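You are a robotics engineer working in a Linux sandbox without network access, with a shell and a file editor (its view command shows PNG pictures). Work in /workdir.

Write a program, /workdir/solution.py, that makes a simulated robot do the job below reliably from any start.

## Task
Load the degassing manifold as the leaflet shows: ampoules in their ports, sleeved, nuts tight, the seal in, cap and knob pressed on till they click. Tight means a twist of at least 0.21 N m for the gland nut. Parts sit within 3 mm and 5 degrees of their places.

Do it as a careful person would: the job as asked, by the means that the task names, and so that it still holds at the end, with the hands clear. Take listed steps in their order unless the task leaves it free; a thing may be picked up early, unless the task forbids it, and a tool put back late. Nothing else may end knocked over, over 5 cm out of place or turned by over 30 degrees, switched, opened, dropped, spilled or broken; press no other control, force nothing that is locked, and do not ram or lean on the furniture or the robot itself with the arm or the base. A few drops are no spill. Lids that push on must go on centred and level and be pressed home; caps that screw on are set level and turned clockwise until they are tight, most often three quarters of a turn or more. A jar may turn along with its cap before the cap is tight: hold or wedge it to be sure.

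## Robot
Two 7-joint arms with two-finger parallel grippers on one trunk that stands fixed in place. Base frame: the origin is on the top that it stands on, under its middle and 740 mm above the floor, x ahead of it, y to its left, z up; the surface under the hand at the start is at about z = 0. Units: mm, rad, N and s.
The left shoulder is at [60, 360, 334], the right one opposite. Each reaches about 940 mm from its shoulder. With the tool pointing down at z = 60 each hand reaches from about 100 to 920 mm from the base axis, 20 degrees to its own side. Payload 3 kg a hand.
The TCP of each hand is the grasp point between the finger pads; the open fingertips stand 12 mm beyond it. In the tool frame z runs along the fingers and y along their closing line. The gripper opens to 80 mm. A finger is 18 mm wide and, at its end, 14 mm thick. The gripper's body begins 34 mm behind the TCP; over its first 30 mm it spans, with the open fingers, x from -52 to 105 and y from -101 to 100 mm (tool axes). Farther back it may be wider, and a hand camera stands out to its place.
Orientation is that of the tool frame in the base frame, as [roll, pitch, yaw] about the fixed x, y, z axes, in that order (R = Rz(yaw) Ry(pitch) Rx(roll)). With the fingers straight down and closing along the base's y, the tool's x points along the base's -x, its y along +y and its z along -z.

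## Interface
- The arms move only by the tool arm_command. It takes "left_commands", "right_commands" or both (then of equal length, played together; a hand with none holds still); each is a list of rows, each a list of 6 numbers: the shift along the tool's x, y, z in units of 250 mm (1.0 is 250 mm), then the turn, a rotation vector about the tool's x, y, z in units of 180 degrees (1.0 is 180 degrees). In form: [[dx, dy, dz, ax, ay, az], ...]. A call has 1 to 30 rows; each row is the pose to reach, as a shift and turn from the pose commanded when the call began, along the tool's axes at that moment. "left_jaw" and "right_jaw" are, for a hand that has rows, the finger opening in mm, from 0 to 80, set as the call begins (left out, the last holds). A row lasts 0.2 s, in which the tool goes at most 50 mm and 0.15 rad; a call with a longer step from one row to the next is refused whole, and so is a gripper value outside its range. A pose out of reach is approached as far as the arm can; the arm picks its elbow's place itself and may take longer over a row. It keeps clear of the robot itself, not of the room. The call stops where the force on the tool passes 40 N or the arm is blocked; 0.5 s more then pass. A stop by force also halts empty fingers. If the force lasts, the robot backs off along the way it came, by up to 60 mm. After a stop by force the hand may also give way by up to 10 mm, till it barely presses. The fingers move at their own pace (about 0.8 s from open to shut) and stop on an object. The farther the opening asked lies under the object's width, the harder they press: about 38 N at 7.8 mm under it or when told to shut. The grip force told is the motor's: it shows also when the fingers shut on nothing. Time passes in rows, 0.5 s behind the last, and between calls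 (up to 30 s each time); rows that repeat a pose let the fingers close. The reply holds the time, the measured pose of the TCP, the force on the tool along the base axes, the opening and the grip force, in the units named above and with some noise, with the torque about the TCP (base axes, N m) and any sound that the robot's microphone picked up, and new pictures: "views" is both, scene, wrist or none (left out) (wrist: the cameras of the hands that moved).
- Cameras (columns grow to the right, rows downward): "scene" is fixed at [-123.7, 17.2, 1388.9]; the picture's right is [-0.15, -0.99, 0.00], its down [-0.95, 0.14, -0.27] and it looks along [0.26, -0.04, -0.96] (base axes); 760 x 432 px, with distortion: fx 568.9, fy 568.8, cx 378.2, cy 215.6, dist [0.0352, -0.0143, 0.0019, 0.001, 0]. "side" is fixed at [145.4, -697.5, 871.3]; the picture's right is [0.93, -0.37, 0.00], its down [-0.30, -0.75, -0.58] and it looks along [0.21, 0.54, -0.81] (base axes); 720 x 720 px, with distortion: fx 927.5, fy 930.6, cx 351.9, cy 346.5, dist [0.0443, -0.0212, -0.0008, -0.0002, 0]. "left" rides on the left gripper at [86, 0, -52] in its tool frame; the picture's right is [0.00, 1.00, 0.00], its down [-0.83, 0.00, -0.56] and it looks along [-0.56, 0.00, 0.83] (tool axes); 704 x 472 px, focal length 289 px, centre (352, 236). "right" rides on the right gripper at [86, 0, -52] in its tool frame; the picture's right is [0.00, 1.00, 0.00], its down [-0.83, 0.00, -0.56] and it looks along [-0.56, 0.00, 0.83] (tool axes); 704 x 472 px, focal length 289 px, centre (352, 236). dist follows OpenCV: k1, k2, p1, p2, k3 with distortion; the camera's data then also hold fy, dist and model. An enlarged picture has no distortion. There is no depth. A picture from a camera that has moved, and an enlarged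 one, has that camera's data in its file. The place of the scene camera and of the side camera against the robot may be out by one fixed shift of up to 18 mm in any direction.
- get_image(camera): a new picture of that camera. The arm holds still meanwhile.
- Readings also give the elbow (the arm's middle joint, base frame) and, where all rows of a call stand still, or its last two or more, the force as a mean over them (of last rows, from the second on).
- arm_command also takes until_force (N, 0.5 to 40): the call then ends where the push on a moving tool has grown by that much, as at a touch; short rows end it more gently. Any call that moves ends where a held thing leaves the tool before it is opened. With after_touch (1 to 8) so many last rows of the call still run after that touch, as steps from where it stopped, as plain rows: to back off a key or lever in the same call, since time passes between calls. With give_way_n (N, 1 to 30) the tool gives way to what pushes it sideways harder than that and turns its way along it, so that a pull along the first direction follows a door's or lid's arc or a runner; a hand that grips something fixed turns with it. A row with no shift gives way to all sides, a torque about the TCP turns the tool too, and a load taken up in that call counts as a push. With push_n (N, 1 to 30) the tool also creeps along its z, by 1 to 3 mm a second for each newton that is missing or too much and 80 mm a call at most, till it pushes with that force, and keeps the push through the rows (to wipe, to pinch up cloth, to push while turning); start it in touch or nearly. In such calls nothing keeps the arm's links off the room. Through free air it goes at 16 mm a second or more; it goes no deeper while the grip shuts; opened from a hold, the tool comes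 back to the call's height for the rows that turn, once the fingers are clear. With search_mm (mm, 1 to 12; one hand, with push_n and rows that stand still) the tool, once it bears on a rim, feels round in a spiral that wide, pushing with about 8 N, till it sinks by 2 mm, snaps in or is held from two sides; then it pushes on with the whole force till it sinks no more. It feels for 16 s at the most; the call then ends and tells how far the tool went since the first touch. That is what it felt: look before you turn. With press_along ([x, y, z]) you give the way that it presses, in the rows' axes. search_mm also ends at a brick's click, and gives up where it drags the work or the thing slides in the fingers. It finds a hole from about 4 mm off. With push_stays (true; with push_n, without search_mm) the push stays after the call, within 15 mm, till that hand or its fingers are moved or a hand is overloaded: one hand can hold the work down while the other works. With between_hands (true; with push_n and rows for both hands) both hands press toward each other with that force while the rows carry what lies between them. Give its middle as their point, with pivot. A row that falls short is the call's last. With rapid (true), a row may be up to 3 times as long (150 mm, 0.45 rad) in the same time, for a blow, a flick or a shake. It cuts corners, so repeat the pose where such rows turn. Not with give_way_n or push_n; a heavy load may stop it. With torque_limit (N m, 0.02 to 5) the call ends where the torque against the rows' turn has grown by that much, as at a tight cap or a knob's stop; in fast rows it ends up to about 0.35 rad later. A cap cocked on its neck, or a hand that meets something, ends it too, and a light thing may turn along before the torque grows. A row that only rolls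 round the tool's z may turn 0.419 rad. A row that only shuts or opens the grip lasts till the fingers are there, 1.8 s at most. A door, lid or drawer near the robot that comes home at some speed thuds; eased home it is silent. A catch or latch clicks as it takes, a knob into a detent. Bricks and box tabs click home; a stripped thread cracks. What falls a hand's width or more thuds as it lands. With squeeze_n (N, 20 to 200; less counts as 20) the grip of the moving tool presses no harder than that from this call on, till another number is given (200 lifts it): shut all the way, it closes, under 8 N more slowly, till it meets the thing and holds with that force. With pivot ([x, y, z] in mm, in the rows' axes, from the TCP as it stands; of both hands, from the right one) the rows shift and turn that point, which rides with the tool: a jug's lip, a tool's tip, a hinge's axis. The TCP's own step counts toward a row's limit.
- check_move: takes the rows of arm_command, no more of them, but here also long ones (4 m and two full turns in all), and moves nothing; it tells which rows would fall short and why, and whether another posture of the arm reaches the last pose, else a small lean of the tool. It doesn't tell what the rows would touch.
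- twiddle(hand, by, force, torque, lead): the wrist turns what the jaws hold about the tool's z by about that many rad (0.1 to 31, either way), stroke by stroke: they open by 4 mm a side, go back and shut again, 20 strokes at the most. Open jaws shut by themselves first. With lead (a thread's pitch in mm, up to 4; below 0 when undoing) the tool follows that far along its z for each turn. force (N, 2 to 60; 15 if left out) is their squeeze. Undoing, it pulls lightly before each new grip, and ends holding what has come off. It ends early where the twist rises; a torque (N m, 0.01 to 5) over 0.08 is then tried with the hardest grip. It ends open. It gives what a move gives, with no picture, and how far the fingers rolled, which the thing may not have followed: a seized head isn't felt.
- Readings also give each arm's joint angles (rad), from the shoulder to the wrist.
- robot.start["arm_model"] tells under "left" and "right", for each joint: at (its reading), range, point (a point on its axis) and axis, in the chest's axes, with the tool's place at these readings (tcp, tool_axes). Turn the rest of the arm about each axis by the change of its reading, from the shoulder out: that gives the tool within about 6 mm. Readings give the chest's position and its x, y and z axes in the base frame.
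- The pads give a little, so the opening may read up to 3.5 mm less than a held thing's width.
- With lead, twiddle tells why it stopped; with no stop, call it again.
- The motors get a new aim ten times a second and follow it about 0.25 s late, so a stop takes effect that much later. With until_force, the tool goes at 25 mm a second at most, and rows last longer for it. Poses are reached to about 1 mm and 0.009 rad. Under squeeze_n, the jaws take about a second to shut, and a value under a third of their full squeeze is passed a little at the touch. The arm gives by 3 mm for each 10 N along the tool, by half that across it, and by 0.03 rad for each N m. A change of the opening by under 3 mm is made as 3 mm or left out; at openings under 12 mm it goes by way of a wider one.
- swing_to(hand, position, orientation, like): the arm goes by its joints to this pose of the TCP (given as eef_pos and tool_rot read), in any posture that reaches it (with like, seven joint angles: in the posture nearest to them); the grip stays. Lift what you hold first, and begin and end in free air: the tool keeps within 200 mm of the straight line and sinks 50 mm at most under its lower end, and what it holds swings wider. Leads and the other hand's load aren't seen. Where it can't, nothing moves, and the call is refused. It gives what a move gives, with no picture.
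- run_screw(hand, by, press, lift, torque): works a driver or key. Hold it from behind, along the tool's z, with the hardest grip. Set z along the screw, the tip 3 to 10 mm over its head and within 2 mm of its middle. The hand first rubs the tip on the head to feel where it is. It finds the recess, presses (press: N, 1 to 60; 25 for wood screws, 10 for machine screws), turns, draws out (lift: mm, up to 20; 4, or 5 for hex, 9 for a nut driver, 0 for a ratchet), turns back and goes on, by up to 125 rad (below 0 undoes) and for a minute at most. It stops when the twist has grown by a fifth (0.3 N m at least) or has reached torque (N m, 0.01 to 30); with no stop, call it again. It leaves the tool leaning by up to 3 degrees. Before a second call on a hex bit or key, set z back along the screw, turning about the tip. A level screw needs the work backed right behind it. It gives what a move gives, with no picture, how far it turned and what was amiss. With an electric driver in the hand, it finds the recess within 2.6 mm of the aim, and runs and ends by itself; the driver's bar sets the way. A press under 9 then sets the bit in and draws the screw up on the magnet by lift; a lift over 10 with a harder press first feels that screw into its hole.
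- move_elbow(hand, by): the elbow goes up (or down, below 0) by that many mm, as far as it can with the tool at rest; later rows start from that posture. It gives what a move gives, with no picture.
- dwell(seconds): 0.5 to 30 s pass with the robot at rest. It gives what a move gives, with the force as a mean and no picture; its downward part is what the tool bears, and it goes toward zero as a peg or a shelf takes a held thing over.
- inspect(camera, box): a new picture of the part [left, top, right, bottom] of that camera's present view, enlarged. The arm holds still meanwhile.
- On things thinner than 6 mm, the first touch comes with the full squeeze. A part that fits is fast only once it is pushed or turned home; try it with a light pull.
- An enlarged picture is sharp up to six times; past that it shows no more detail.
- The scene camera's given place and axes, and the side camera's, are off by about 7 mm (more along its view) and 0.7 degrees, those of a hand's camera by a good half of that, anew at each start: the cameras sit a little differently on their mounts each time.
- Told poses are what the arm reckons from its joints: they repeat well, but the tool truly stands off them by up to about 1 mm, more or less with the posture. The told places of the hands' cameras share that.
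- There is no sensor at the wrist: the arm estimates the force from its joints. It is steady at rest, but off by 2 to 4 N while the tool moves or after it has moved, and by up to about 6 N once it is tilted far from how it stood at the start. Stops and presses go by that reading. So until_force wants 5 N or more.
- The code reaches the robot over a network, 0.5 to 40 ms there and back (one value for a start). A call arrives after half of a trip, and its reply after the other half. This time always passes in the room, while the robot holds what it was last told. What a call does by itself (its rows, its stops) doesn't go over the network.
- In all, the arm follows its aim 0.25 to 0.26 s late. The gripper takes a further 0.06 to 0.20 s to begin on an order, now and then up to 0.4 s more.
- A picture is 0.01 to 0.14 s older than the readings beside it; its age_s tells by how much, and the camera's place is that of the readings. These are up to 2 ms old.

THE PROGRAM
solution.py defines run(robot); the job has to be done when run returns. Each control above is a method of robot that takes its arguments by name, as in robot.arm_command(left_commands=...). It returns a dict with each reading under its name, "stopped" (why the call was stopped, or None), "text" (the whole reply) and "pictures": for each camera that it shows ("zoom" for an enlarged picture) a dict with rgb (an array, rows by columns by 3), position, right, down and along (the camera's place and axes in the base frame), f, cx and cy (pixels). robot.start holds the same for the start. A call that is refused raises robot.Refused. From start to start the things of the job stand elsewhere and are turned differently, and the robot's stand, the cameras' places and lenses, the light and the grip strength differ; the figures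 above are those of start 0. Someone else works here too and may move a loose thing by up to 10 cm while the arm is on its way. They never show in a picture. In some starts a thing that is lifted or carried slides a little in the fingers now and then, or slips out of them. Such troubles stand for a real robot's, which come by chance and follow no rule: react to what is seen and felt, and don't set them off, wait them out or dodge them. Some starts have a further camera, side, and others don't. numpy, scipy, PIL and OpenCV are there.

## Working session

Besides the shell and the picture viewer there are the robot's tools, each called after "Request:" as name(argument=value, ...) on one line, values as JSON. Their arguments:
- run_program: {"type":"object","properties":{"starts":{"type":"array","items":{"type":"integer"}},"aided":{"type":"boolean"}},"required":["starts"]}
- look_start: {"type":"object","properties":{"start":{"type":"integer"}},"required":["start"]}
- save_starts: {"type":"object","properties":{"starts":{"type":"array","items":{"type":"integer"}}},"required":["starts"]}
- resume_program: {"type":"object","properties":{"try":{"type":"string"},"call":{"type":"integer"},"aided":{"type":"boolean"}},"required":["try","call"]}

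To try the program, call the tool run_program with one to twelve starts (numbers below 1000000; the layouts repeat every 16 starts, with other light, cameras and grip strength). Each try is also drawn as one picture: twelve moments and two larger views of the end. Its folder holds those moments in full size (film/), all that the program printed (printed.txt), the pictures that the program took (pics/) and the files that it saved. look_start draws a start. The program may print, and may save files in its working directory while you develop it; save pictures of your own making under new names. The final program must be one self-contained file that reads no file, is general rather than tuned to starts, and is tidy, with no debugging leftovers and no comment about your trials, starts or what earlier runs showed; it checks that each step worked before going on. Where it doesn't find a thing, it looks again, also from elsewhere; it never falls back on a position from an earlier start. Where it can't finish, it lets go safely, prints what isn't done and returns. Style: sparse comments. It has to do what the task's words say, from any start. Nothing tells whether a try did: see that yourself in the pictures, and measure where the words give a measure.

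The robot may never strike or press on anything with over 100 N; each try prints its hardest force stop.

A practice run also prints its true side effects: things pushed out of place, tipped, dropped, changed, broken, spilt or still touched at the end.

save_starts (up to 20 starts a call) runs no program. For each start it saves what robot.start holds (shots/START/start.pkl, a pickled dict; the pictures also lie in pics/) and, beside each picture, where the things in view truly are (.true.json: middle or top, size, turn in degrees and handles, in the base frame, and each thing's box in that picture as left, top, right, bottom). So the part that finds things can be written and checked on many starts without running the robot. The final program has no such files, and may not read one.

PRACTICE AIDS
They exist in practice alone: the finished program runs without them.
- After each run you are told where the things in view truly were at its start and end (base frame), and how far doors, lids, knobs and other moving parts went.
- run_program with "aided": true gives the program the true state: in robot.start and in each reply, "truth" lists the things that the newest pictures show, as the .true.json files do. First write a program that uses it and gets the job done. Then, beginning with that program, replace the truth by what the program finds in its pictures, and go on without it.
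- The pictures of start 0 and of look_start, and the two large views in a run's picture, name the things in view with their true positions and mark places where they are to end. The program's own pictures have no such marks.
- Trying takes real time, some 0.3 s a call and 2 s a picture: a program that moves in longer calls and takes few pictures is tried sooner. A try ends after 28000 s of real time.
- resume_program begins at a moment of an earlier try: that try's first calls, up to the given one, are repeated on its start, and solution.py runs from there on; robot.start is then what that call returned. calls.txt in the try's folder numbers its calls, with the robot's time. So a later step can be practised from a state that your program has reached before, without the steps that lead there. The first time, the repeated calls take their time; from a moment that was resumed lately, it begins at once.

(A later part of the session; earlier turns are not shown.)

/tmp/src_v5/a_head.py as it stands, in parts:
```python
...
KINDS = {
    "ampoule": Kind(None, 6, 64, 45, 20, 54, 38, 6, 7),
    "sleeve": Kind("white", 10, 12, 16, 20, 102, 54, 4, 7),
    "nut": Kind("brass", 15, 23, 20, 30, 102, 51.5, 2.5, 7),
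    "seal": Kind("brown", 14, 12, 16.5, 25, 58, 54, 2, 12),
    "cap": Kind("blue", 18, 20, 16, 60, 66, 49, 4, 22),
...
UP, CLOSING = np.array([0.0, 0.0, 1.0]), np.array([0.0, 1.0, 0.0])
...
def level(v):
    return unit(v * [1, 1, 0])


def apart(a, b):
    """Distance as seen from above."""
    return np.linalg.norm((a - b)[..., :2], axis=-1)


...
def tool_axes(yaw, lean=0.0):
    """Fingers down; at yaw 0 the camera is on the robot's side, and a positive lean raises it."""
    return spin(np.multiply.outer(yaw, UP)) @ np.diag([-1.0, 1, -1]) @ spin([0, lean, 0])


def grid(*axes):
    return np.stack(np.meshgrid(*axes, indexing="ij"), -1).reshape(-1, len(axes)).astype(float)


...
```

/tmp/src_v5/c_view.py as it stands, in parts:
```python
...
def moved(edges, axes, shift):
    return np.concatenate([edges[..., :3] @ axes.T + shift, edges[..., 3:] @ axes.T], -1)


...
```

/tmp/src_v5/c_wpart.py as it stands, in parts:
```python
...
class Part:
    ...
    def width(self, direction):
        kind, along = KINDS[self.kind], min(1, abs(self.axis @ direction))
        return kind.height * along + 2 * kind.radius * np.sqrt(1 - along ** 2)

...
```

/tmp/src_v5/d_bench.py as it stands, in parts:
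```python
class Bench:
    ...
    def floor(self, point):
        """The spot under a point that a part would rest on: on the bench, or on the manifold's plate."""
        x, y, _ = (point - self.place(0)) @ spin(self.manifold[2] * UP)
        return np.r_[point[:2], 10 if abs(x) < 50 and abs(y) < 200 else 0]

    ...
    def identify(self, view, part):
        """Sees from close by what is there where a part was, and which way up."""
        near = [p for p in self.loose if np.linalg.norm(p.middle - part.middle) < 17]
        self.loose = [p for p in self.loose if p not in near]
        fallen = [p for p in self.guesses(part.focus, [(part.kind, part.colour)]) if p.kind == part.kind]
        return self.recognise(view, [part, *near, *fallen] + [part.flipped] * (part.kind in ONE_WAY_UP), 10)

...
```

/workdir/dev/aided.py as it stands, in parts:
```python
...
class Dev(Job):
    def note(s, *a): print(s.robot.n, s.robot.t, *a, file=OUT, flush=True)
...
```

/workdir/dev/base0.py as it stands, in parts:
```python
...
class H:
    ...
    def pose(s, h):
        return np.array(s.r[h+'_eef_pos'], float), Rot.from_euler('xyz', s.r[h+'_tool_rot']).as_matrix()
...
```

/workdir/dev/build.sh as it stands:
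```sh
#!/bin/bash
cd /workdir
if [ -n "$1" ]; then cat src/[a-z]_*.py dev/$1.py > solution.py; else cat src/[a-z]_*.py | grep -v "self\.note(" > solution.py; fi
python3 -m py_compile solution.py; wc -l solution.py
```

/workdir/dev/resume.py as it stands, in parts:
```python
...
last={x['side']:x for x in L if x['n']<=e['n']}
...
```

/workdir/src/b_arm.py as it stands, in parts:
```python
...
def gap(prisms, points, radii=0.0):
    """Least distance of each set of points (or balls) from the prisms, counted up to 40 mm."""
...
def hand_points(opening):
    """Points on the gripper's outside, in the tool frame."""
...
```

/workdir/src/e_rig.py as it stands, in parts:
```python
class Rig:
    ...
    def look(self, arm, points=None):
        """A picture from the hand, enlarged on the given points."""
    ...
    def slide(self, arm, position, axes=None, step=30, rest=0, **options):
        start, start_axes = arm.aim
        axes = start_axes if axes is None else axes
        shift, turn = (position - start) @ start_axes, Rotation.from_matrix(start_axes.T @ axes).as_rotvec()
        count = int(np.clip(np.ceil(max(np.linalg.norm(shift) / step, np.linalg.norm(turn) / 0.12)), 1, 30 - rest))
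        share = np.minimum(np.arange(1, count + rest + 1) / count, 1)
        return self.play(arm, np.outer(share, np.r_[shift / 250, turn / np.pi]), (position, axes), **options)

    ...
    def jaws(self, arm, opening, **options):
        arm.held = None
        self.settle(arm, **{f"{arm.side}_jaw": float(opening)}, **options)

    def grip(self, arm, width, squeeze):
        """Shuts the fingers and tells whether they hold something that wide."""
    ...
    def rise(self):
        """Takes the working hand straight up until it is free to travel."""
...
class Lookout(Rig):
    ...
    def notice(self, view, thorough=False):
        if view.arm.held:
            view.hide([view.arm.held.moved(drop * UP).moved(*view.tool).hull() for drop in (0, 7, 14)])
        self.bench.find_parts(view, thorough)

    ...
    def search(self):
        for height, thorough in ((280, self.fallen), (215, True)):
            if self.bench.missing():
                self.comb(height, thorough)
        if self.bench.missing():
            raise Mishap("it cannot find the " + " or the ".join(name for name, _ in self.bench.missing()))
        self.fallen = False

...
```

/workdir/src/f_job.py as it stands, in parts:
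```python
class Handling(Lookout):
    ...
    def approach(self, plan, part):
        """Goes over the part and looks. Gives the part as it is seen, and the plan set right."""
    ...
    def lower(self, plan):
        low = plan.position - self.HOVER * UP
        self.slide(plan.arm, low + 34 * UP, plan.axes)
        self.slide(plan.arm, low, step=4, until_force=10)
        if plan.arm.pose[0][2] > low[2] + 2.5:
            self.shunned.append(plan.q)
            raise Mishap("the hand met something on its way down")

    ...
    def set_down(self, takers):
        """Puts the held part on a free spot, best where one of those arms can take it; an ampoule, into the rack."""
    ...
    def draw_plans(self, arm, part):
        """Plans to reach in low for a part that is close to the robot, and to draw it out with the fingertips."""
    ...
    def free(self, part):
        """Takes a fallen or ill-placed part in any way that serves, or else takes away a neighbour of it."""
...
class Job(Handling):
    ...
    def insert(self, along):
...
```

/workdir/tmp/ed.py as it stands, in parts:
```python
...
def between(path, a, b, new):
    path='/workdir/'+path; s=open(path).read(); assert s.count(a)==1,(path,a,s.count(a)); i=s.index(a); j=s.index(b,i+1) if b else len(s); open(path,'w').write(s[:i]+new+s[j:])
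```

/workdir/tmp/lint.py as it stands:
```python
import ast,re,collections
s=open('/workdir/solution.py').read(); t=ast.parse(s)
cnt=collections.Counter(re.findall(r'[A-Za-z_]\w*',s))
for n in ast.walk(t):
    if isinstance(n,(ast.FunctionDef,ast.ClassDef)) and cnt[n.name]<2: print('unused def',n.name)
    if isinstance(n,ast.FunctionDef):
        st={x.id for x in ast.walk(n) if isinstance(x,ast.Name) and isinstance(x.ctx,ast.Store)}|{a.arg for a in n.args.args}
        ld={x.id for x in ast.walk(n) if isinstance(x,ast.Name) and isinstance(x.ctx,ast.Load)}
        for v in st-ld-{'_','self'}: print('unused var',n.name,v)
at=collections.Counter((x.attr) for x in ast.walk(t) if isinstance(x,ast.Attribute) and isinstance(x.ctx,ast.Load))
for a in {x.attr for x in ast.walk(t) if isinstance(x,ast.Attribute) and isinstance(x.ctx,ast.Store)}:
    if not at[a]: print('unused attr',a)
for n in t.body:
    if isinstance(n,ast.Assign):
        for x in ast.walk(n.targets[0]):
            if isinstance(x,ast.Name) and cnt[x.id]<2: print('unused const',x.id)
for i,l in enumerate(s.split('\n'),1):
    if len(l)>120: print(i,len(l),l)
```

```bash
cd /workdir && cat src/d_bench.py src/c_wpart.py
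```

```text
class Bench:
    """What is known of the things on the bench, and how it is found in pictures."""

    HOLES = grid([0], [-63, -21, 21, 63], [0])
    LEAFLET_FACE = np.array([[1, 0, 0], [0, 1, 0], [0.51, 0, 1]])
    FAIR_MATCH = 0.45

    def __init__(self, trunk_corners):
        self.trunk_corners = trunk_corners
        self.manifold = self.rack = self.leaflet = None
        self.loose, self.fitted = [], []

    def place(self, along, z=0.0):
        return placed([0, along, z], self.manifold)

    def floor(self, point):
        """The spot under a point that a part would rest on: on the bench, or on the manifold's plate."""
        x, y, _ = (point - self.place(0)) @ spin(self.manifold[2] * UP)
        return np.r_[point[:2], 10 if abs(x) < 50 and abs(y) < 200 else 0]

    def named(self, name, colour):
        return [p for p in self.loose if (p.kind, p.colour) == (name, colour)]

    def fitted_at(self, along, name):
        return next((p for p in self.fitted if p.kind == name and apart(p.foot, self.place(along)) < 9), None)

    def missing(self):
        known = [(p.kind, p.colour) for p in self.loose + self.fitted]
        wanted = [(name, colour) for name, colour, _ in STEPS]
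        return [sort for sort in dict.fromkeys(wanted) if known.count(sort) < wanted.count(sort)]

    def on_manifold(self):
        return [Part(name, None, self.place(along), UP) for along, name in FITTINGS.items()] + self.fitted

    def at(self, along):
        """The solids that stand at one place of the manifold."""
        spot = self.place(along)
        top, radius = {GAUGE: (58, 15), VENT: (66, 12)}.get(along, (54, 11))
        return [Prism(*spot[:2], top, radius)] + [p.prism for p in self.fitted if apart(p.foot, spot) < 20]

    def fixtures(self):
        x, y, yaw = self.manifold
        return [Prism(x, y, 10, 0, 50, 200, yaw), Prism(x, y, 38, 0, 20, 180, yaw),
                Prism(*self.rack[:2], 26, 0, 19, 90, self.rack[2]), Prism(*self.rack[:2], 7, 0, 13, 114, self.rack[2]),
                Prism(*placed([96, 0, 0], self.leaflet)[:2], 275, 0, 106, 220, self.leaflet[2], 0.5)]

    def things(self):
        if self.manifold is None:
            return [Prism(650, 0, 330, 0, 400, 900)]
        x, y, _ = self.manifold
        # The room beside and behind the work is not looked at, so the arms stay out of it.
        beyond = [Prism(x + 500, y + side * 720, 420, 0, 400, 200) for side in (-1, 1)]
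        beyond += [Prism(0, side * (max(side * y + 720, 520) + 200), 2000, 0, 2000, 200) for side in (-1, 1)]
        beyond += [Prism(x + 580, y, 2000, 0, 200, 2000)]
        load = [b for along in FITTINGS for b in self.at(along)]
        return self.fixtures() + beyond + load + [p.prism for p in self.loose]

    def extent(self, step):
        """The x and y values that the bench is searched over."""
        return np.arange(-110, self.leaflet[0] + 160, step), self.manifold[1] + np.arange(-560, 561, step)

    def find_fixtures(self, views):
        """Finds the manifold, the rack and the leaflet roughly, and tells whether all three were there."""
        border = lambda *size: frame(*size, step=20)[:, :3]
        face = lambda ys, zs: grid([0], ys, zs) @ self.LEAFLET_FACE
        yaws, ys, zs = np.linspace(-0.6, 0.6, 13), np.linspace(-200, 200, 11), np.linspace(20, 180, 5)
        plate = [("blue", border(43, 193, 10), 1), ("blue", border(58, 208, 0), -1),
                 ("white", border(12, 170, 38), 0.5)]
        manifold, plate_fit = find_pattern(views, plate, np.arange(150, 600, 12), np.arange(-400, 401, 12), yaws)
        x, y, yaw = manifold
        abreast, turns = y + np.arange(-200, 201, 8), yaws[3:-3]
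        beside = np.vstack([grid([-26, 26], np.linspace(-80, 80, 9), [12]), grid([-10, 0, 10], [-120, 120], [0])])
        rack = [("white", border(14, 85, 25), 1), ("white", beside, -1), ("blue", border(30, 100, 10), -1)]
        rack, rack_fit = find_pattern(views, rack, x + np.arange(-200, 250, 8), abreast, yaw + turns)
        leaflet = [("white", np.vstack([face(ys, [8]), face([-204, 204], zs)]), 1),
                   ("white", np.vstack([face(ys, [0]) - [10, 0, 0], face([-220, 220], zs)]), -1)]
        leaflet, leaflet_fit = find_pattern(views, leaflet, x + np.arange(80, 350, 8), abreast, turns)
        if min(plate_fit / 2, rack_fit, leaflet_fit) > 0.3:
            self.manifold, self.rack, self.leaflet = manifold, rack, leaflet
        return self.manifold is not None

    def refine_fixtures(self, views):
        def refine(pose, edges, solid):
            pivot, shown = pose * [1, 1, 0], {}
            for view in views:
                shown[view] = found = view.unhidden(moved(edges, spin(pose[2] * UP), pivot))
                if solid:
                    found[:, 2] *= (np.cross(found[:, 3:], UP) * (view.position - found[:, :3])).sum(1) < 0
            shift, turn, _ = fit_pose(views, shown, pivot, np.array([10, 10, 0, 0.05]), (14, 8, 4, 3), "white")
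            return pose + np.r_[shift[:2], turn]

        half_rack = np.vstack([line([18, -89, 25], [18, 89, 25]), line([12, 113, 3], [-12, 113, 3], 1)])
        self.rack = refine(self.rack, np.vstack([half_rack, moved(half_rack, spin(np.pi * UP), 0)]), True)
        corners = np.array([[0, 210, 200], [0, 210, 0], [0, -210, 0], [0, -210, 200]]) @ self.LEAFLET_FACE
        self.leaflet = refine(self.leaflet, np.vstack([line(a, b) for a, b in zip(corners, corners[1:])]), False)

    def manifold_edges(self, view, hiding=()):
        """The edges of the manifold and its load that show in a view."""
        parts, hiding, edges = self.on_manifold(), list(hiding), []
        for part in sorted(parts, key=lambda p: np.linalg.norm(p.focus - view.position)):
            capped = any(p.kind in ("nut", "cap") and p is not part and apart(p.foot, part.foot) < 9 for p in parts)
            if part.kind != "ampoule" and not capped:
                edges.append(view.unhidden(part.outline(view.position)[0], hiding))
            hiding.append(part.hull())
        for half_x, half_y, top in ((20, 180, 38), (50, 200, 10)):
            border = moved(frame(half_x, half_y, top), spin(self.manifold[2] * UP), self.place(0))
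            edges.append(view.unhidden(border, hiding))
            hiding.append(placed(grid([-half_x, half_x], [-half_y, half_y], [10, top]), self.manifold))
        return np.vstack(edges)

    def fit_mount(self, views):
        """How a camera sits on its hand, from views taken round the tool's axis. Also sets the manifold right."""
        def model(view, values):
            view.correct(values[:6])
            return moved(edges[view], spin(values[8] * UP), np.r_[values[6:8], 0])

        prior = values = np.r_[np.zeros(6), self.manifold]
        leeway = np.array([4, 4, 4, 0.006, 0.006, 0.006, 10, 10, 0.05])
        for top, reaches, colour in ((11, (25, 15, 8, 5), "blue"), (39, (4, 3, 2), None), (99, (1.5, 1, 1), None)):
            back = spin(-self.manifold[2] * UP)
            edges = {view: moved(self.manifold_edges(view), back, -back @ self.place(0)) for view in views}
            edges = {view: found[found[:, 2] < top] for view, found in edges.items()}
            values, share = fit_edges(views, model, values, prior, leeway, reaches, colour)
            self.manifold = values[6:]
        if not share > 0.5:
            self.manifold = prior[6:]
            raise Mishap("the manifold is not seen clearly")
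        return values[:6]

    def find_place(self, view, along, hiding):
        """Where a place of the manifold is, as this view and the arm's readings have it."""
        edges = self.manifold_edges(view, hiding)
        shifts = grid(np.arange(-3, 3.1, 0.5), np.arange(-3, 3.1, 0.5), [0])
        rough = shifts[(view.support(edges, shifts).sum(1) - 0.3 * (shifts ** 2).sum(1)).argmax()]
        pivot = self.place(along) + rough
        edges = {view: edges + np.r_[rough, 0, 0, 0]}
        shift, _, share = fit_pose([view], edges, pivot, np.array([1.5, 1.5, 0.4, 0.01]), (1.5, 1, 0.7))
        if not share > 0.35:
            raise Mishap("its place is not seen clearly")
        return pivot + shift

    def recognise(self, view, guesses, span):
        """Notes down the part, if one of the guesses fits the view within span of where it is."""
        part, score = match(view, guesses, (-span, span), (-span, span), (0, 0))
        if score < self.FAIR_MATCH or view.read(view.clear, view.project(part.hull())).mean() < 0.7:
            return None
        if part.kind != "ampoule" and gap(self.fixtures()[:-1], part.middle[None]) < 4:
            return None
        if part.lying:
            turned = [part.turned(turn * UP) for turn in np.linspace(-0.2, 0.2, 7)]
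            part = match(view, turned, (-2, 2), (-2, 2), (0, 0))[0]
        part = adjust(view, part, (3, 3, 0, 0.1 * part.lying))
        self.loose = [p for p in self.loose if np.linalg.norm(p.middle - part.middle) > 17] + [part]
        return part

    def identify(self, view, part):
        """Sees from close by what is there where a part was, and which way up."""
        near = [p for p in self.loose if np.linalg.norm(p.middle - part.middle) < 17]
        self.loose = [p for p in self.loose if p not in near]
        fallen = [p for p in self.guesses(part.focus, [(part.kind, part.colour)]) if p.kind == part.kind]
        return self.recognise(view, [part, *near, *fallen] + [part.flipped] * (part.kind in ONE_WAY_UP), 10)

    def guesses(self, spot, fallen):
        """The ways in which a part may stand over a spot, or one of the fallen sorts may have landed there."""
        parts = [Part(name, kind.colour, spot, UP) for name, kind in KINDS.items() if kind.colour]
        parts += [Part(name, colour, spot, -UP) for name, colour in fallen if name in ONE_WAY_UP]
        parts += [Part(name, colour, spot, axis) for name, colour in fallen if name not in ("ampoule", "seal")
                  for axis in ring(1, 0, count=24)]
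        floors = {self.floor(spot + step)[2] if fallen else 0 for step in ring(15, 0, count=4)}
        parts = [part.resting(np.r_[spot[:2], z]) for part in parts for z in floors]
        return [part.moved((spot - part.focus) * [1, 1, 0]) for part in parts]

    def solids(self):
        """The corners of what may hide a loose part."""
        leaflet = placed(grid([0, 190], [-210, 210], [0, 265]) @ self.LEAFLET_FACE, self.leaflet)
        rack = [block(self.rack, 18, 89, 25), block(self.rack, 12, 113, 5)]
        manifold = [block(self.manifold, 20, 180, 38)] + [p.hull() for p in self.on_manifold()]
        return [*self.trunk_corners, leaflet, *rack, *manifold]

    def in_sight(self, view, spots, scale):
        hidden = np.maximum(view.cover(self.solids(), 2), cv2.dilate(1 - view.clear, np.ones((25, 25))))
        return view.shows_well(spots, scale) & (view.read(hidden, view.project(spots)) < 0.5)

    def find_parts(self, view, thorough=False):
        """Brings the loose parts up to date from a view. A thorough look also finds those that have fallen."""
        hiding = self.solids()
        hidden = view.cover(hiding, 2)
        for part in list(self.loose):
            spot = part.middle * [1, 1, 0]
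            if part in self.loose and view.shows_well(part.hull()).all() and not view.read(hidden, view.project(spot)):
                self.loose.remove(part)
                self.recognise(view, [part], 10)
        for hole in placed(self.HOLES, self.rack):
            colours = [colour for name, colour in self.missing() if name == "ampoule"]
            if colours and view.shows_well(hole + 45 * UP) and gap([p.prism for p in self.loose], hole[None]) > 3:
                self.recognise(view, [Part("ampoule", colour, hole, UP) for colour in LEAFLET_COLOURS], 7)
        if not thorough:
            hiding.append(block(self.manifold, 50, 200, 10))
        for seed in self.busy_spots(view, hiding):
            fallen = self.missing() if thorough else []
            rough, score = match(view, self.guesses(seed, fallen), (-16, 16), (-16, 16), (0, 0))
            if score > 0:
                self.recognise(view, self.guesses(rough.focus, fallen), 10)

    def busy_spots(self, view, hiding):
        """Spots of the bench, one after the other, where the view has edges that nothing known accounts for."""
        xs, ys = self.extent(3)
        spots = grid(xs, ys, [12])
        pixels, weight = view.project(spots), view.shows_well(spots) * view.scale(spots)
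        edges = cv2.GaussianBlur(ramp(view.edge_maps().max(0), 0.5, 1), (0, 0), 1.5) * (1 - view.cover(hiding, 3))
        for _ in range(60):
            unknown = edges * (1 - view.cover([p.hull() for p in self.loose], 5))
            busy = cv2.GaussianBlur((view.read(unknown, pixels) * weight).reshape(len(xs), -1), (0, 0), 3.5)
            if busy.max() < 0.07:
                return
            spot = spots[busy.argmax()]
            weight = weight * (np.linalg.norm(spots - spot, axis=1) > 18)
            yield spot


@dataclass(eq=False, frozen=True)
class Part:
    """A round part; its axis runs from its foot to its top."""
    kind: str
    colour: str
    foot: np.ndarray
    axis: np.ndarray

    @property
    def middle(self):
        return self.foot + KINDS[self.kind].height / 2 * self.axis

    @property
    def focus(self):
        """The middle of what shows of it."""
        return self.foot + np.mean(PROFILES[self.kind], 0)[1] * self.axis

    @property
    def upright(self):
        return self.axis[2] > 0.7

    @property
    def lying(self):
        return abs(self.axis[2]) <= 0.7

    @property
    def heading(self):
        return np.arctan2(self.axis[1], self.axis[0])

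    @property
    def flipped(self):
        return replace(self, foot=2 * self.middle - self.foot, axis=-self.axis)

    @property
    def prism(self):
        kind, (x, y, z) = KINDS[self.kind], self.middle
        if self.lying:
            return Prism(x, y, z + kind.radius, 0, kind.height / 2, kind.radius, self.heading)
        return Prism(x, y, z + kind.height / 2, kind.radius)

    @property
    def axes(self):
        across = unit(np.cross(self.axis, np.eye(3)[abs(self.axis).argmin()]))
        return np.c_[across, np.cross(self.axis, across), self.axis]

    def moved(self, shift, axes=np.eye(3)):
        return replace(self, foot=axes @ self.foot + shift, axis=axes @ self.axis)

    def turned(self, rotvec):
        """The same part, turned about its middle."""
        return self.moved(-self.middle).moved(self.middle, spin(rotvec))

    def width(self, direction):
        kind, along = KINDS[self.kind], min(1, abs(self.axis @ direction))
        return kind.height * along + 2 * kind.radius * np.sqrt(1 - along ** 2)

    def resting(self, spot):
        """The same part as it comes to rest with its middle over the spot."""
        inverted = not self.upright and self.kind in ONE_WAY_UP
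        part = replace(self, axis=level(self.axis) if self.lying else UP * (-1 if inverted else 1))
        return part.moved(spot + part.width(UP) / 2 * UP - part.middle)

    def hull(self):
        profile = [(6, 0), (6, 64)] if self.kind == "ampoule" else PROFILES[self.kind]
        return np.vstack([ring(radius, z, count=12) for radius, z in profile]) @ self.axes.T + self.foot

    def outline(self, eye):
        """The edges that show from eye, spots on the part's faces, and the share of the view that each stands for."""
        axes, out = self.axes, ring(1, 0, count=40)
        eye = (eye - self.foot) @ axes
        profile = np.array(PROFILES[self.kind], float)
        steps = np.diff(profile, axis=0)
        facing = steps[:, 1:] * (out @ eye - profile[1:, :1]) - steps[:, :1] * (eye[2] - profile[1:, 1:])
        shows, (dr, dz) = np.pad(facing > 0, ((1, 1), (0, 0))), np.pad(unit(steps), ((1, 1), (0, 0))).T
        bends = dr[:-1] * dz[1:] - dz[:-1] * dr[1:]
        edges = [rim(radius, z, count=40)[(before ^ after) & (bend >= 0) | before & after & (abs(bend) > 0.9)]
                 for (radius, z), before, after, bend in zip(profile, shows, shows[1:], bends) if radius]
        bearing, distance = np.arctan2(eye[1], eye[0]), np.hypot(*eye[:2])
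        for low, high in zip(profile, profile[1:]):
            if high[1] - low[1] > 5 and distance > low[0]:
                for angle in bearing + np.arccos(low[0] / distance) * np.array([-1, 1]):
                    lift = np.array([[np.cos(angle), np.sin(angle), 0], UP])
                    edges.append(line(low @ lift, high @ lift, 2))
        middles = (profile[1:] + profile[:-1]) / 2
        spots = np.vstack([ring(radius, z, count=40) for radius, z in middles])
        shares = (np.maximum(facing, 0) * middles[:, :1]).ravel()
        spots, shares = spots[shares > 0], shares[shares > 0]
        return moved(np.vstack(edges), axes, self.foot), spots @ axes.T + self.foot, shares / shares.sum()


def match(view, guesses, *spans):
    """Tries each guess at a part, shifted within the spans (x, y, z; from, to). Gives the best fit and its score."""
    def best(part, spans, step):
        shifts = grid(*[np.arange(np.ceil(low / step), np.floor(high / step) + 1) * step for low, high in spans])
        edges, spots, shares = part.outline(view.position)
        pixels = view.project(spots + shifts[:, None])
        seen = view.read(view.clear, pixels) * shares
        tint = np.maximum(view.read(view.colour(part.colour), pixels), 0.45 * view.read(view.glare, pixels))
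        tint = (tint * seen).sum(1) / np.maximum(seen.sum(1), 0.5)
        shape = view.support(edges, shifts).sum(1) / (len(edges) / 2 + 50)
        scores = shape + np.interp(tint, [0, 0.4, 1], [-0.9, 0, 0.2])
        return part.moved(shifts[scores.argmax()]), scores.max()

    step = min(1.5, 2.5 / view.scale(guesses[0].middle))
    rough = sorted((best(part, spans, step) for part in guesses), key=lambda fit: -fit[1])
    near = [(-step, step) if low < high else (0, 0) for low, high in spans]
    return max((best(part, near, step / 3) for part, _ in rough[:5]), key=lambda fit: fit[1])


def fit_pose(views, edges, pivot, leeway, reaches, colour=None):
    """The shift, and the turn about the upright through pivot, that put edges where the views show them."""
    def model(view, values):
        change = values * leeway
        return moved(edges[view] - np.r_[pivot, 0, 0, 0], spin(change[3] * UP), pivot + change[:3])

    values, share = fit_edges(views, model, np.zeros(4), np.zeros(4), np.ones(4), reaches, colour)
    return values[:3] * leeway[:3], values[3] * leeway[3], share


def adjust(view, part, leeway):
    edges = view.unhidden(part.outline(view.position)[0])
    shift, turn, _ = fit_pose([view], {view: edges}, part.middle, np.array(leeway), (2, 1, 0.7))
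    return part.turned(turn * UP).moved(shift)


def seen_in_hand(view, held):
    """How a part sits in the fingers, along which it may have slid."""
    tcp, axes = view.tool
    part = held.moved(tcp, axes)
    seen, score = match(view, [part], (0, 0), (0, 0), (-17, 13))
    if score < 0.1:
        raise Mishap(f"the {held.kind} sits askew in the fingers")
    slid = abs(seen.foot[2] - part.foot[2]) > 1.3
    seen = adjust(view, seen, (0.3, 0.3, 2, 0)) if slid else adjust(view, part, (1, 1, 0.4, 0))
    return seen.moved(-tcp).moved(0, axes.T)
```

```bash
cd /workdir && cp -r src /tmp/src_v6_pinch && cat > tmp/e5.py <<'EOF'
import sys; sys.path.insert(0,'/workdir/tmp')
from ed import *
F='src/f_job.py'
between(F,'    def draw_plans(self','    def free(self','''    def draw_plans(self, arm, part):
        """Plans to reach in low, set the shut fingertips on a part that is close to the robot, and draw it out."""
        radius, spot, yaws = KINDS[part.kind].radius, self.bench.floor(part.middle), np.arange(96) * np.pi / 48
        things = [b for b in self.bench.things() if b != part.prism] + self.planner.trunk
        out = -level(tool_axes(yaws, 1)[:, :, 2])
        room = gap(things, spot + 5 * UP + np.linspace(0, self.DRAW * out, 6, axis=1))
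        clear, plans = room > min(gap(things, spot[None] + 5 * UP), radius + 3) - 0.5, []
        for lean, outward in grid([0.85, 0.95, 1.05], [0, 0.4, 0.7]) if clear.any() else ():
            axes = tool_axes(yaws[clear], lean)
            inner = spot + (part.width(UP) + 3) * UP + outward * radius * out[clear] - axes @ [-9, 0, 12]
            outer = inner + self.DRAW * out[clear]
            path = [outer + self.HOVER * UP, outer, inner, inner - 4 * UP, outer - 4 * UP]
            found = self.plans(arm, path, axes, 0, [part.prism], True)
            plans += [plan._replace(cost=plan.cost + 6 * outward) for plan in found[:1]]
        return plans

    def draw_out(self, plan, part):
        plan, part = self.approach(plan, part)
        arm, low, shift = plan.arm, plan.position - self.HOVER * UP, -self.DRAW * level(plan.axes[:, 2])
        self.lower(plan)
        try:
            self.slide(arm, low - shift, step=4, until_force=10)
            self.note("in", arm.pose[0] - low + shift, self.robot.last[arm.side + "_ft_force"])
            self.slide(arm, arm.aim[0] - 6 * UP, step=0.7, until_force=6)
            self.note("touch", arm.pose[0] - low + shift, self.robot.last[arm.side + "_ft_force"])
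            self.slide(arm, arm.aim[0] - UP, rest=1)
            self.note("press", arm.pose[0] - low + shift, self.robot.last[arm.side + "_ft_force"])
        finally:
            self.slide(arm, arm.aim[0] + shift, step=3, until_force=25)
            self.note("out", arm.pose[0] - low + shift, self.robot.last[arm.side + "_ft_force"])
            self.slide(arm, plan.position, plan.axes, step=14)
        self.lost_at, self.fallen = part.middle, True
        self.bench.loose.remove(part)
        drawn = self.bench.identify(self.look(arm), part.moved(shift))
        self.note("drawn", part, drawn)

''')
EOF
python3 tmp/e5.py && cat > tmp/body.py <<'EOF'
part=min(b.loose,key=lambda p:min(apart(p.middle,a.shoulder) for a in job.arms)); print(part)
for k in range(4):
    try:
        job.rise(); job.search(); job.free(min(b.loose,key=lambda p:apart(p.middle,part.middle)))
    except Mishap as e: print('MISHAP',e)
    if job.working.held: print('held',job.working.held); job.set_down(job.arms); break
print(''.join(l for l in open('out.txt') if 'swing' not in l)[-2500:])
EOF
python3 dev/resume.py 045_start66 180 tmp/body.py && echo ok
```

```text
ok
```

Request:
resume_program(try="045_start66", call=179)

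```text
start 66: the program ran to its end; ended at 416 s after 67 calls; force stops 0; side effects: none; picture: runs/047_start66/film.png
truly, at the start (base frame, mm): green banded ampoule middle [356.0, 129.0, 32.0], turned -90.0 degrees; seal sleeve middle [361.0, 470.0, 6.0], turned 78.0 degrees; red banded ampoule middle [356.0, 213.0, 32.0], turned -90.0 degrees; seal sleeve middle [135.0, 233.0, 6.0], turned 130.0 degrees; yellow banded ampoule middle [356.0, 87.0, 32.0], turned -90.0 degrees; seal sleeve middle [54.0, 490.0, 6.0], turned -129.0 degrees; blue banded ampoule middle [356.0, 171.0, 32.0], turned -90.0 degrees; seal sleeve middle [57.0, 231.0, 6.0], turned 71.0 degrees; port seal middle [152.0, 437.0, 6.0], turned 121.0 degrees; gland nut middle [450.0, -29.0, 12.0], turned -126.0 degrees; gland nut middle [80.0, 35.0, 12.0], turned 97.0 degrees; gland nut middle [372.0, -188.0, 12.0], turned -119.0 degrees; gland nut middle [199.0, -109.0, 12.0], turned -2.0 degrees; port cap middle [230.0, 418.0, 10.0], turned -135.0 degrees; vent knob middle [59.0, 98.0, 9.0], turned 68.0 degrees; manifold leaflet middle [493.0, 247.0, 133.0], turned -91.0 degrees
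truly, at the end (base frame, mm): green banded ampoule middle [356.0, 129.0, 32.0], turned -90.0 degrees; seal sleeve middle [361.0, 470.0, 6.0], turned 78.0 degrees; red banded ampoule middle [356.0, 213.0, 32.0], turned -90.0 degrees; seal sleeve middle [111.0, 174.0, 6.0], turned 114.0 degrees; yellow banded ampoule middle [356.0, 87.0, 32.0], turned -90.0 degrees; seal sleeve middle [336.0, -49.0, 6.0], turned 51.0 degrees; blue banded ampoule middle [356.0, 171.0, 32.0], turned -90.0 degrees; seal sleeve middle [285.0, -100.0, 6.0], turned 64.0 degrees; port seal middle [462.0, -199.0, 6.0], turned -77.0 degrees; gland nut middle [411.0, -50.0, 12.0], turned -119.0 degrees; gland nut middle [410.0, -125.0, 12.0], turned 104.0 degrees; gland nut middle [372.0, -188.0, 12.0], turned -119.0 degrees; gland nut middle [199.0, -109.0, 12.0], turned -2.0 degrees; port cap middle [164.0, 384.0, 10.0], turned -130.0 degrees; vent knob middle [489.0, -102.0, 9.0], turned -82.0 degrees; degassing manifold block middle [236.0, 150.0, 33.0], turned -90.0 degrees
 0. 1.]> <blue cap [164.3 384.1   0. ] [0. 0. 1.]> <left cost 6.7 at [202. 406.  92.] z [-0.75 -0.43 -0.5 ] y [-0.5   0.87  0.  ] open 0>
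8 305.6 in [-0.03  0.03 -0.18] [2.8, 1.7, -1.6]
9 308.0 touch [ 0.27 -0.07 -3.48] [1.7, 1.4, 0.3]
10 309.0 press [ 0.37  0.03 -3.58] [1.7, 1.3, 3.5]
11 311.3 out [21.27 12.43 -4.68] [0.6, -0.9, -0.9]
13 312.8 drawn <blue cap [164.3 384.1   0. ] [0. 0. 1.]> None
13 312.8 gaze [197.39 408.97  12.  ] 280 [('cap', 'blue')]
18 320.7 draw <blue cap [163.9 384.4   0. ] [0. 0. 1.]> <left cost 6.6 at [202. 406.  92.] z [-0.75 -0.43 -0.5 ] y [-0.5   0.87  0.  ] open 0> [-0.36  0.16 -0.06  2.8   0.1   1.24  0.01]
23 334.2 approach <blue cap [163.9 384.4   0. ] [0. 0. 1.]> <blue cap [164.4 384.3   0. ] [0. 0. 1.]> <left cost 6.6 at [202. 406.  92.] z [-0.75 -0.43 -0.5 ] y [-0.5   0.87  0.  ] open 0>
26 339.8 in [ 0.01 -0.24 -0.08] [2.3, -0.9, -1.4]
27 342.2 touch [ 0.11 -0.04 -3.28] [2.0, 0.0, -0.3]
28 343.2 press [ 0.31  0.06 -3.38] [2.0, 0.2, 3.1]
29 345.5 out [21.81 12.86 -4.78] [1.0, -1.2, -2.0]
31 347.1 drawn <blue cap [164.4 384.3   0. ] [0. 0. 1.]> None
31 347.1 gaze [197.39 408.97  12.  ] 280 [('cap', 'blue')]
36 354.8 draw <blue cap [163.3 384.4   0. ] [0. 0. 1.]> <left cost 6.8 at [201. 406.  92.] z [-0.75 -0.43 -0.5 ] y [-0.5   0.87  0.  ] open 0> [-0.36  0.16 -0.06  2.8   0.1   1.24  0.01]
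41 368.1 approach <blue cap [163.3 384.4   0. ] [0. 0. 1.]> <blue cap [164.5 384.2   0. ] [0. 0. 1.]> <left cost 6.8 at [202. 406.  92.] z [-0.75 -0.43 -0.5 ] y [-0.5   0.87  0.  ] open 0>
44 373.7 in [-0.2   0.15  0.22] [1.7, 1.0, -1.6]
45 375.9 touch [ 0.2   0.15 -3.38] [1.2, 0.4, -0.1]
46 376.8 press [ 0.3   0.25 -3.48] [1.0, 0.4, 3.3]
47 379.2 out [21.8  12.25 -4.68] [0.4, -1.2, -0.5]
49 380.7 drawn <blue cap [164.5 384.2   0. ] [0. 0. 1.]> None
49 380.7 gaze [197.39 408.97  12.  ] 280 [('cap', 'blue')]
54 389.4 draw <blue cap [163.9 384.2   0. ] [0. 0. 1.]> <left cost 6.7 at [202. 406.  92.] z [-0.75 -0.43 -0.5 ] y [-0.5   0.87  0.  ] open 0> [-0.36  0.16 -0.06  2.8   0.1   1.24  0.01]
59 402.9 approach <blue cap [163.9 384.2   0. ] [0. 0. 1.]> <blue cap [164.5 384.2   0. ] [0. 0. 1.]> <left cost 6.7 at [202. 406.  92.] z [-0.75 -0.43 -0.5 ] y [-0.5   0.87  0.  ] open 0>
62 408.6 in [-0.02 -0.1  -0.08] [3.6, 0.8, -1.0]
63 411.0 touch [ 0.08 -0.   -3.58] [3.3, 0.4, 0.0]
64 412.0 press [ 0.28  0.1  -3.68] [3.3, 0.7, 3.0]
65 414.3 out [21.78 12.1  -4.88] [1.5, 0.6, -2.6]
67 415.8 drawn <blue cap [164.5 384.2   0. ] [0. 0. 1.]> None
```

```bash
cd /workdir && cp /tmp/src_v6_pinch/f_job.py src/f_job.py && cat > tmp/e6.py <<'EOF'
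import sys; sys.path.insert(0,'/workdir/tmp')
from ed import *
F='src/f_job.py'
between(F,'    def draw_plans(self','    def free(self','''    def draw_plans(self, arm, part):
        """Plans to reach in low, just past the middle of a part that is close to the robot, and to draw it out."""
        radius, spot, yaws = KINDS[part.kind].radius, self.bench.floor(part.middle), np.arange(96) * np.pi / 48
        things = [b for b in self.bench.things() if b != part.prism] + self.planner.trunk
        out = -level(tool_axes(yaws, 1)[:, :, 2])
        room = gap(things, spot + 5 * UP + np.linspace(0, self.DRAW * out, 6, axis=1))
        clear, plans = room > min(gap(things, spot[None] + 5 * UP), radius + 3) - 0.5, []
        for lean, slack in grid([0.85, 0.95, 1, 1.05], [12, 36]) if clear.any() else ():
            axes = tool_axes(yaws[clear], lean)
            opening, tip = max(part.width(closing) for closing in axes[:, :, 1]) + slack, axes @ [-9, 0, 12]
            height = 1.5 - (hand_points(opening) @ axes[0].T)[:, 2].min()
            overlap = part.width(UP) - 1.5 - (height + tip[0, 2])
            short = min(overlap / np.tan(lean), 18 * np.cos(lean)) - 1.5
            inner = spot + height * UP - tip * [1, 1, 0] + short * out[clear]
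            outer = inner + self.DRAW * out[clear]
            if overlap > 2.5:
                found = self.plans(arm, [outer + self.HOVER * UP, outer, inner], axes, opening, [part.prism], True)
                plans += [plan._replace(cost=plan.cost + 0.3 * short + 8 / overlap) for plan in found[:1]]
        return plans

    def draw_out(self, plan, part):
        plan, part = self.approach(plan, part)
        arm, low, shift = plan.arm, plan.position - self.HOVER * UP, -self.DRAW * level(plan.axes[:, 2])
        self.lower(plan)
        try:
            self.slide(arm, low - shift, step=4, until_force=10)
            self.note("in", arm.pose[0] - low + shift)
            if self.grip(arm, part.width(plan.axes[:, 1]), 20):
                self.bench.loose = [p.moved(shift) if p is part else p for p in self.bench.loose]
            self.note("pinched", arm.width)
        finally:
            self.slide(arm, low, plan.axes, step=4, until_force=15)
            self.jaws(arm, plan.opening)
            self.slide(arm, plan.position, plan.axes, step=14)
        self.lost_at, self.fallen = part.middle, True
        self.notice(self.look(arm), True)

''')
EOF
python3 tmp/e6.py && bash dev/build.sh && python3 tmp/lint.py; bash dev/build.sh log
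```

```text
1657 solution.py
unused def run
unused var withdraw attempt
1720 solution.py
```

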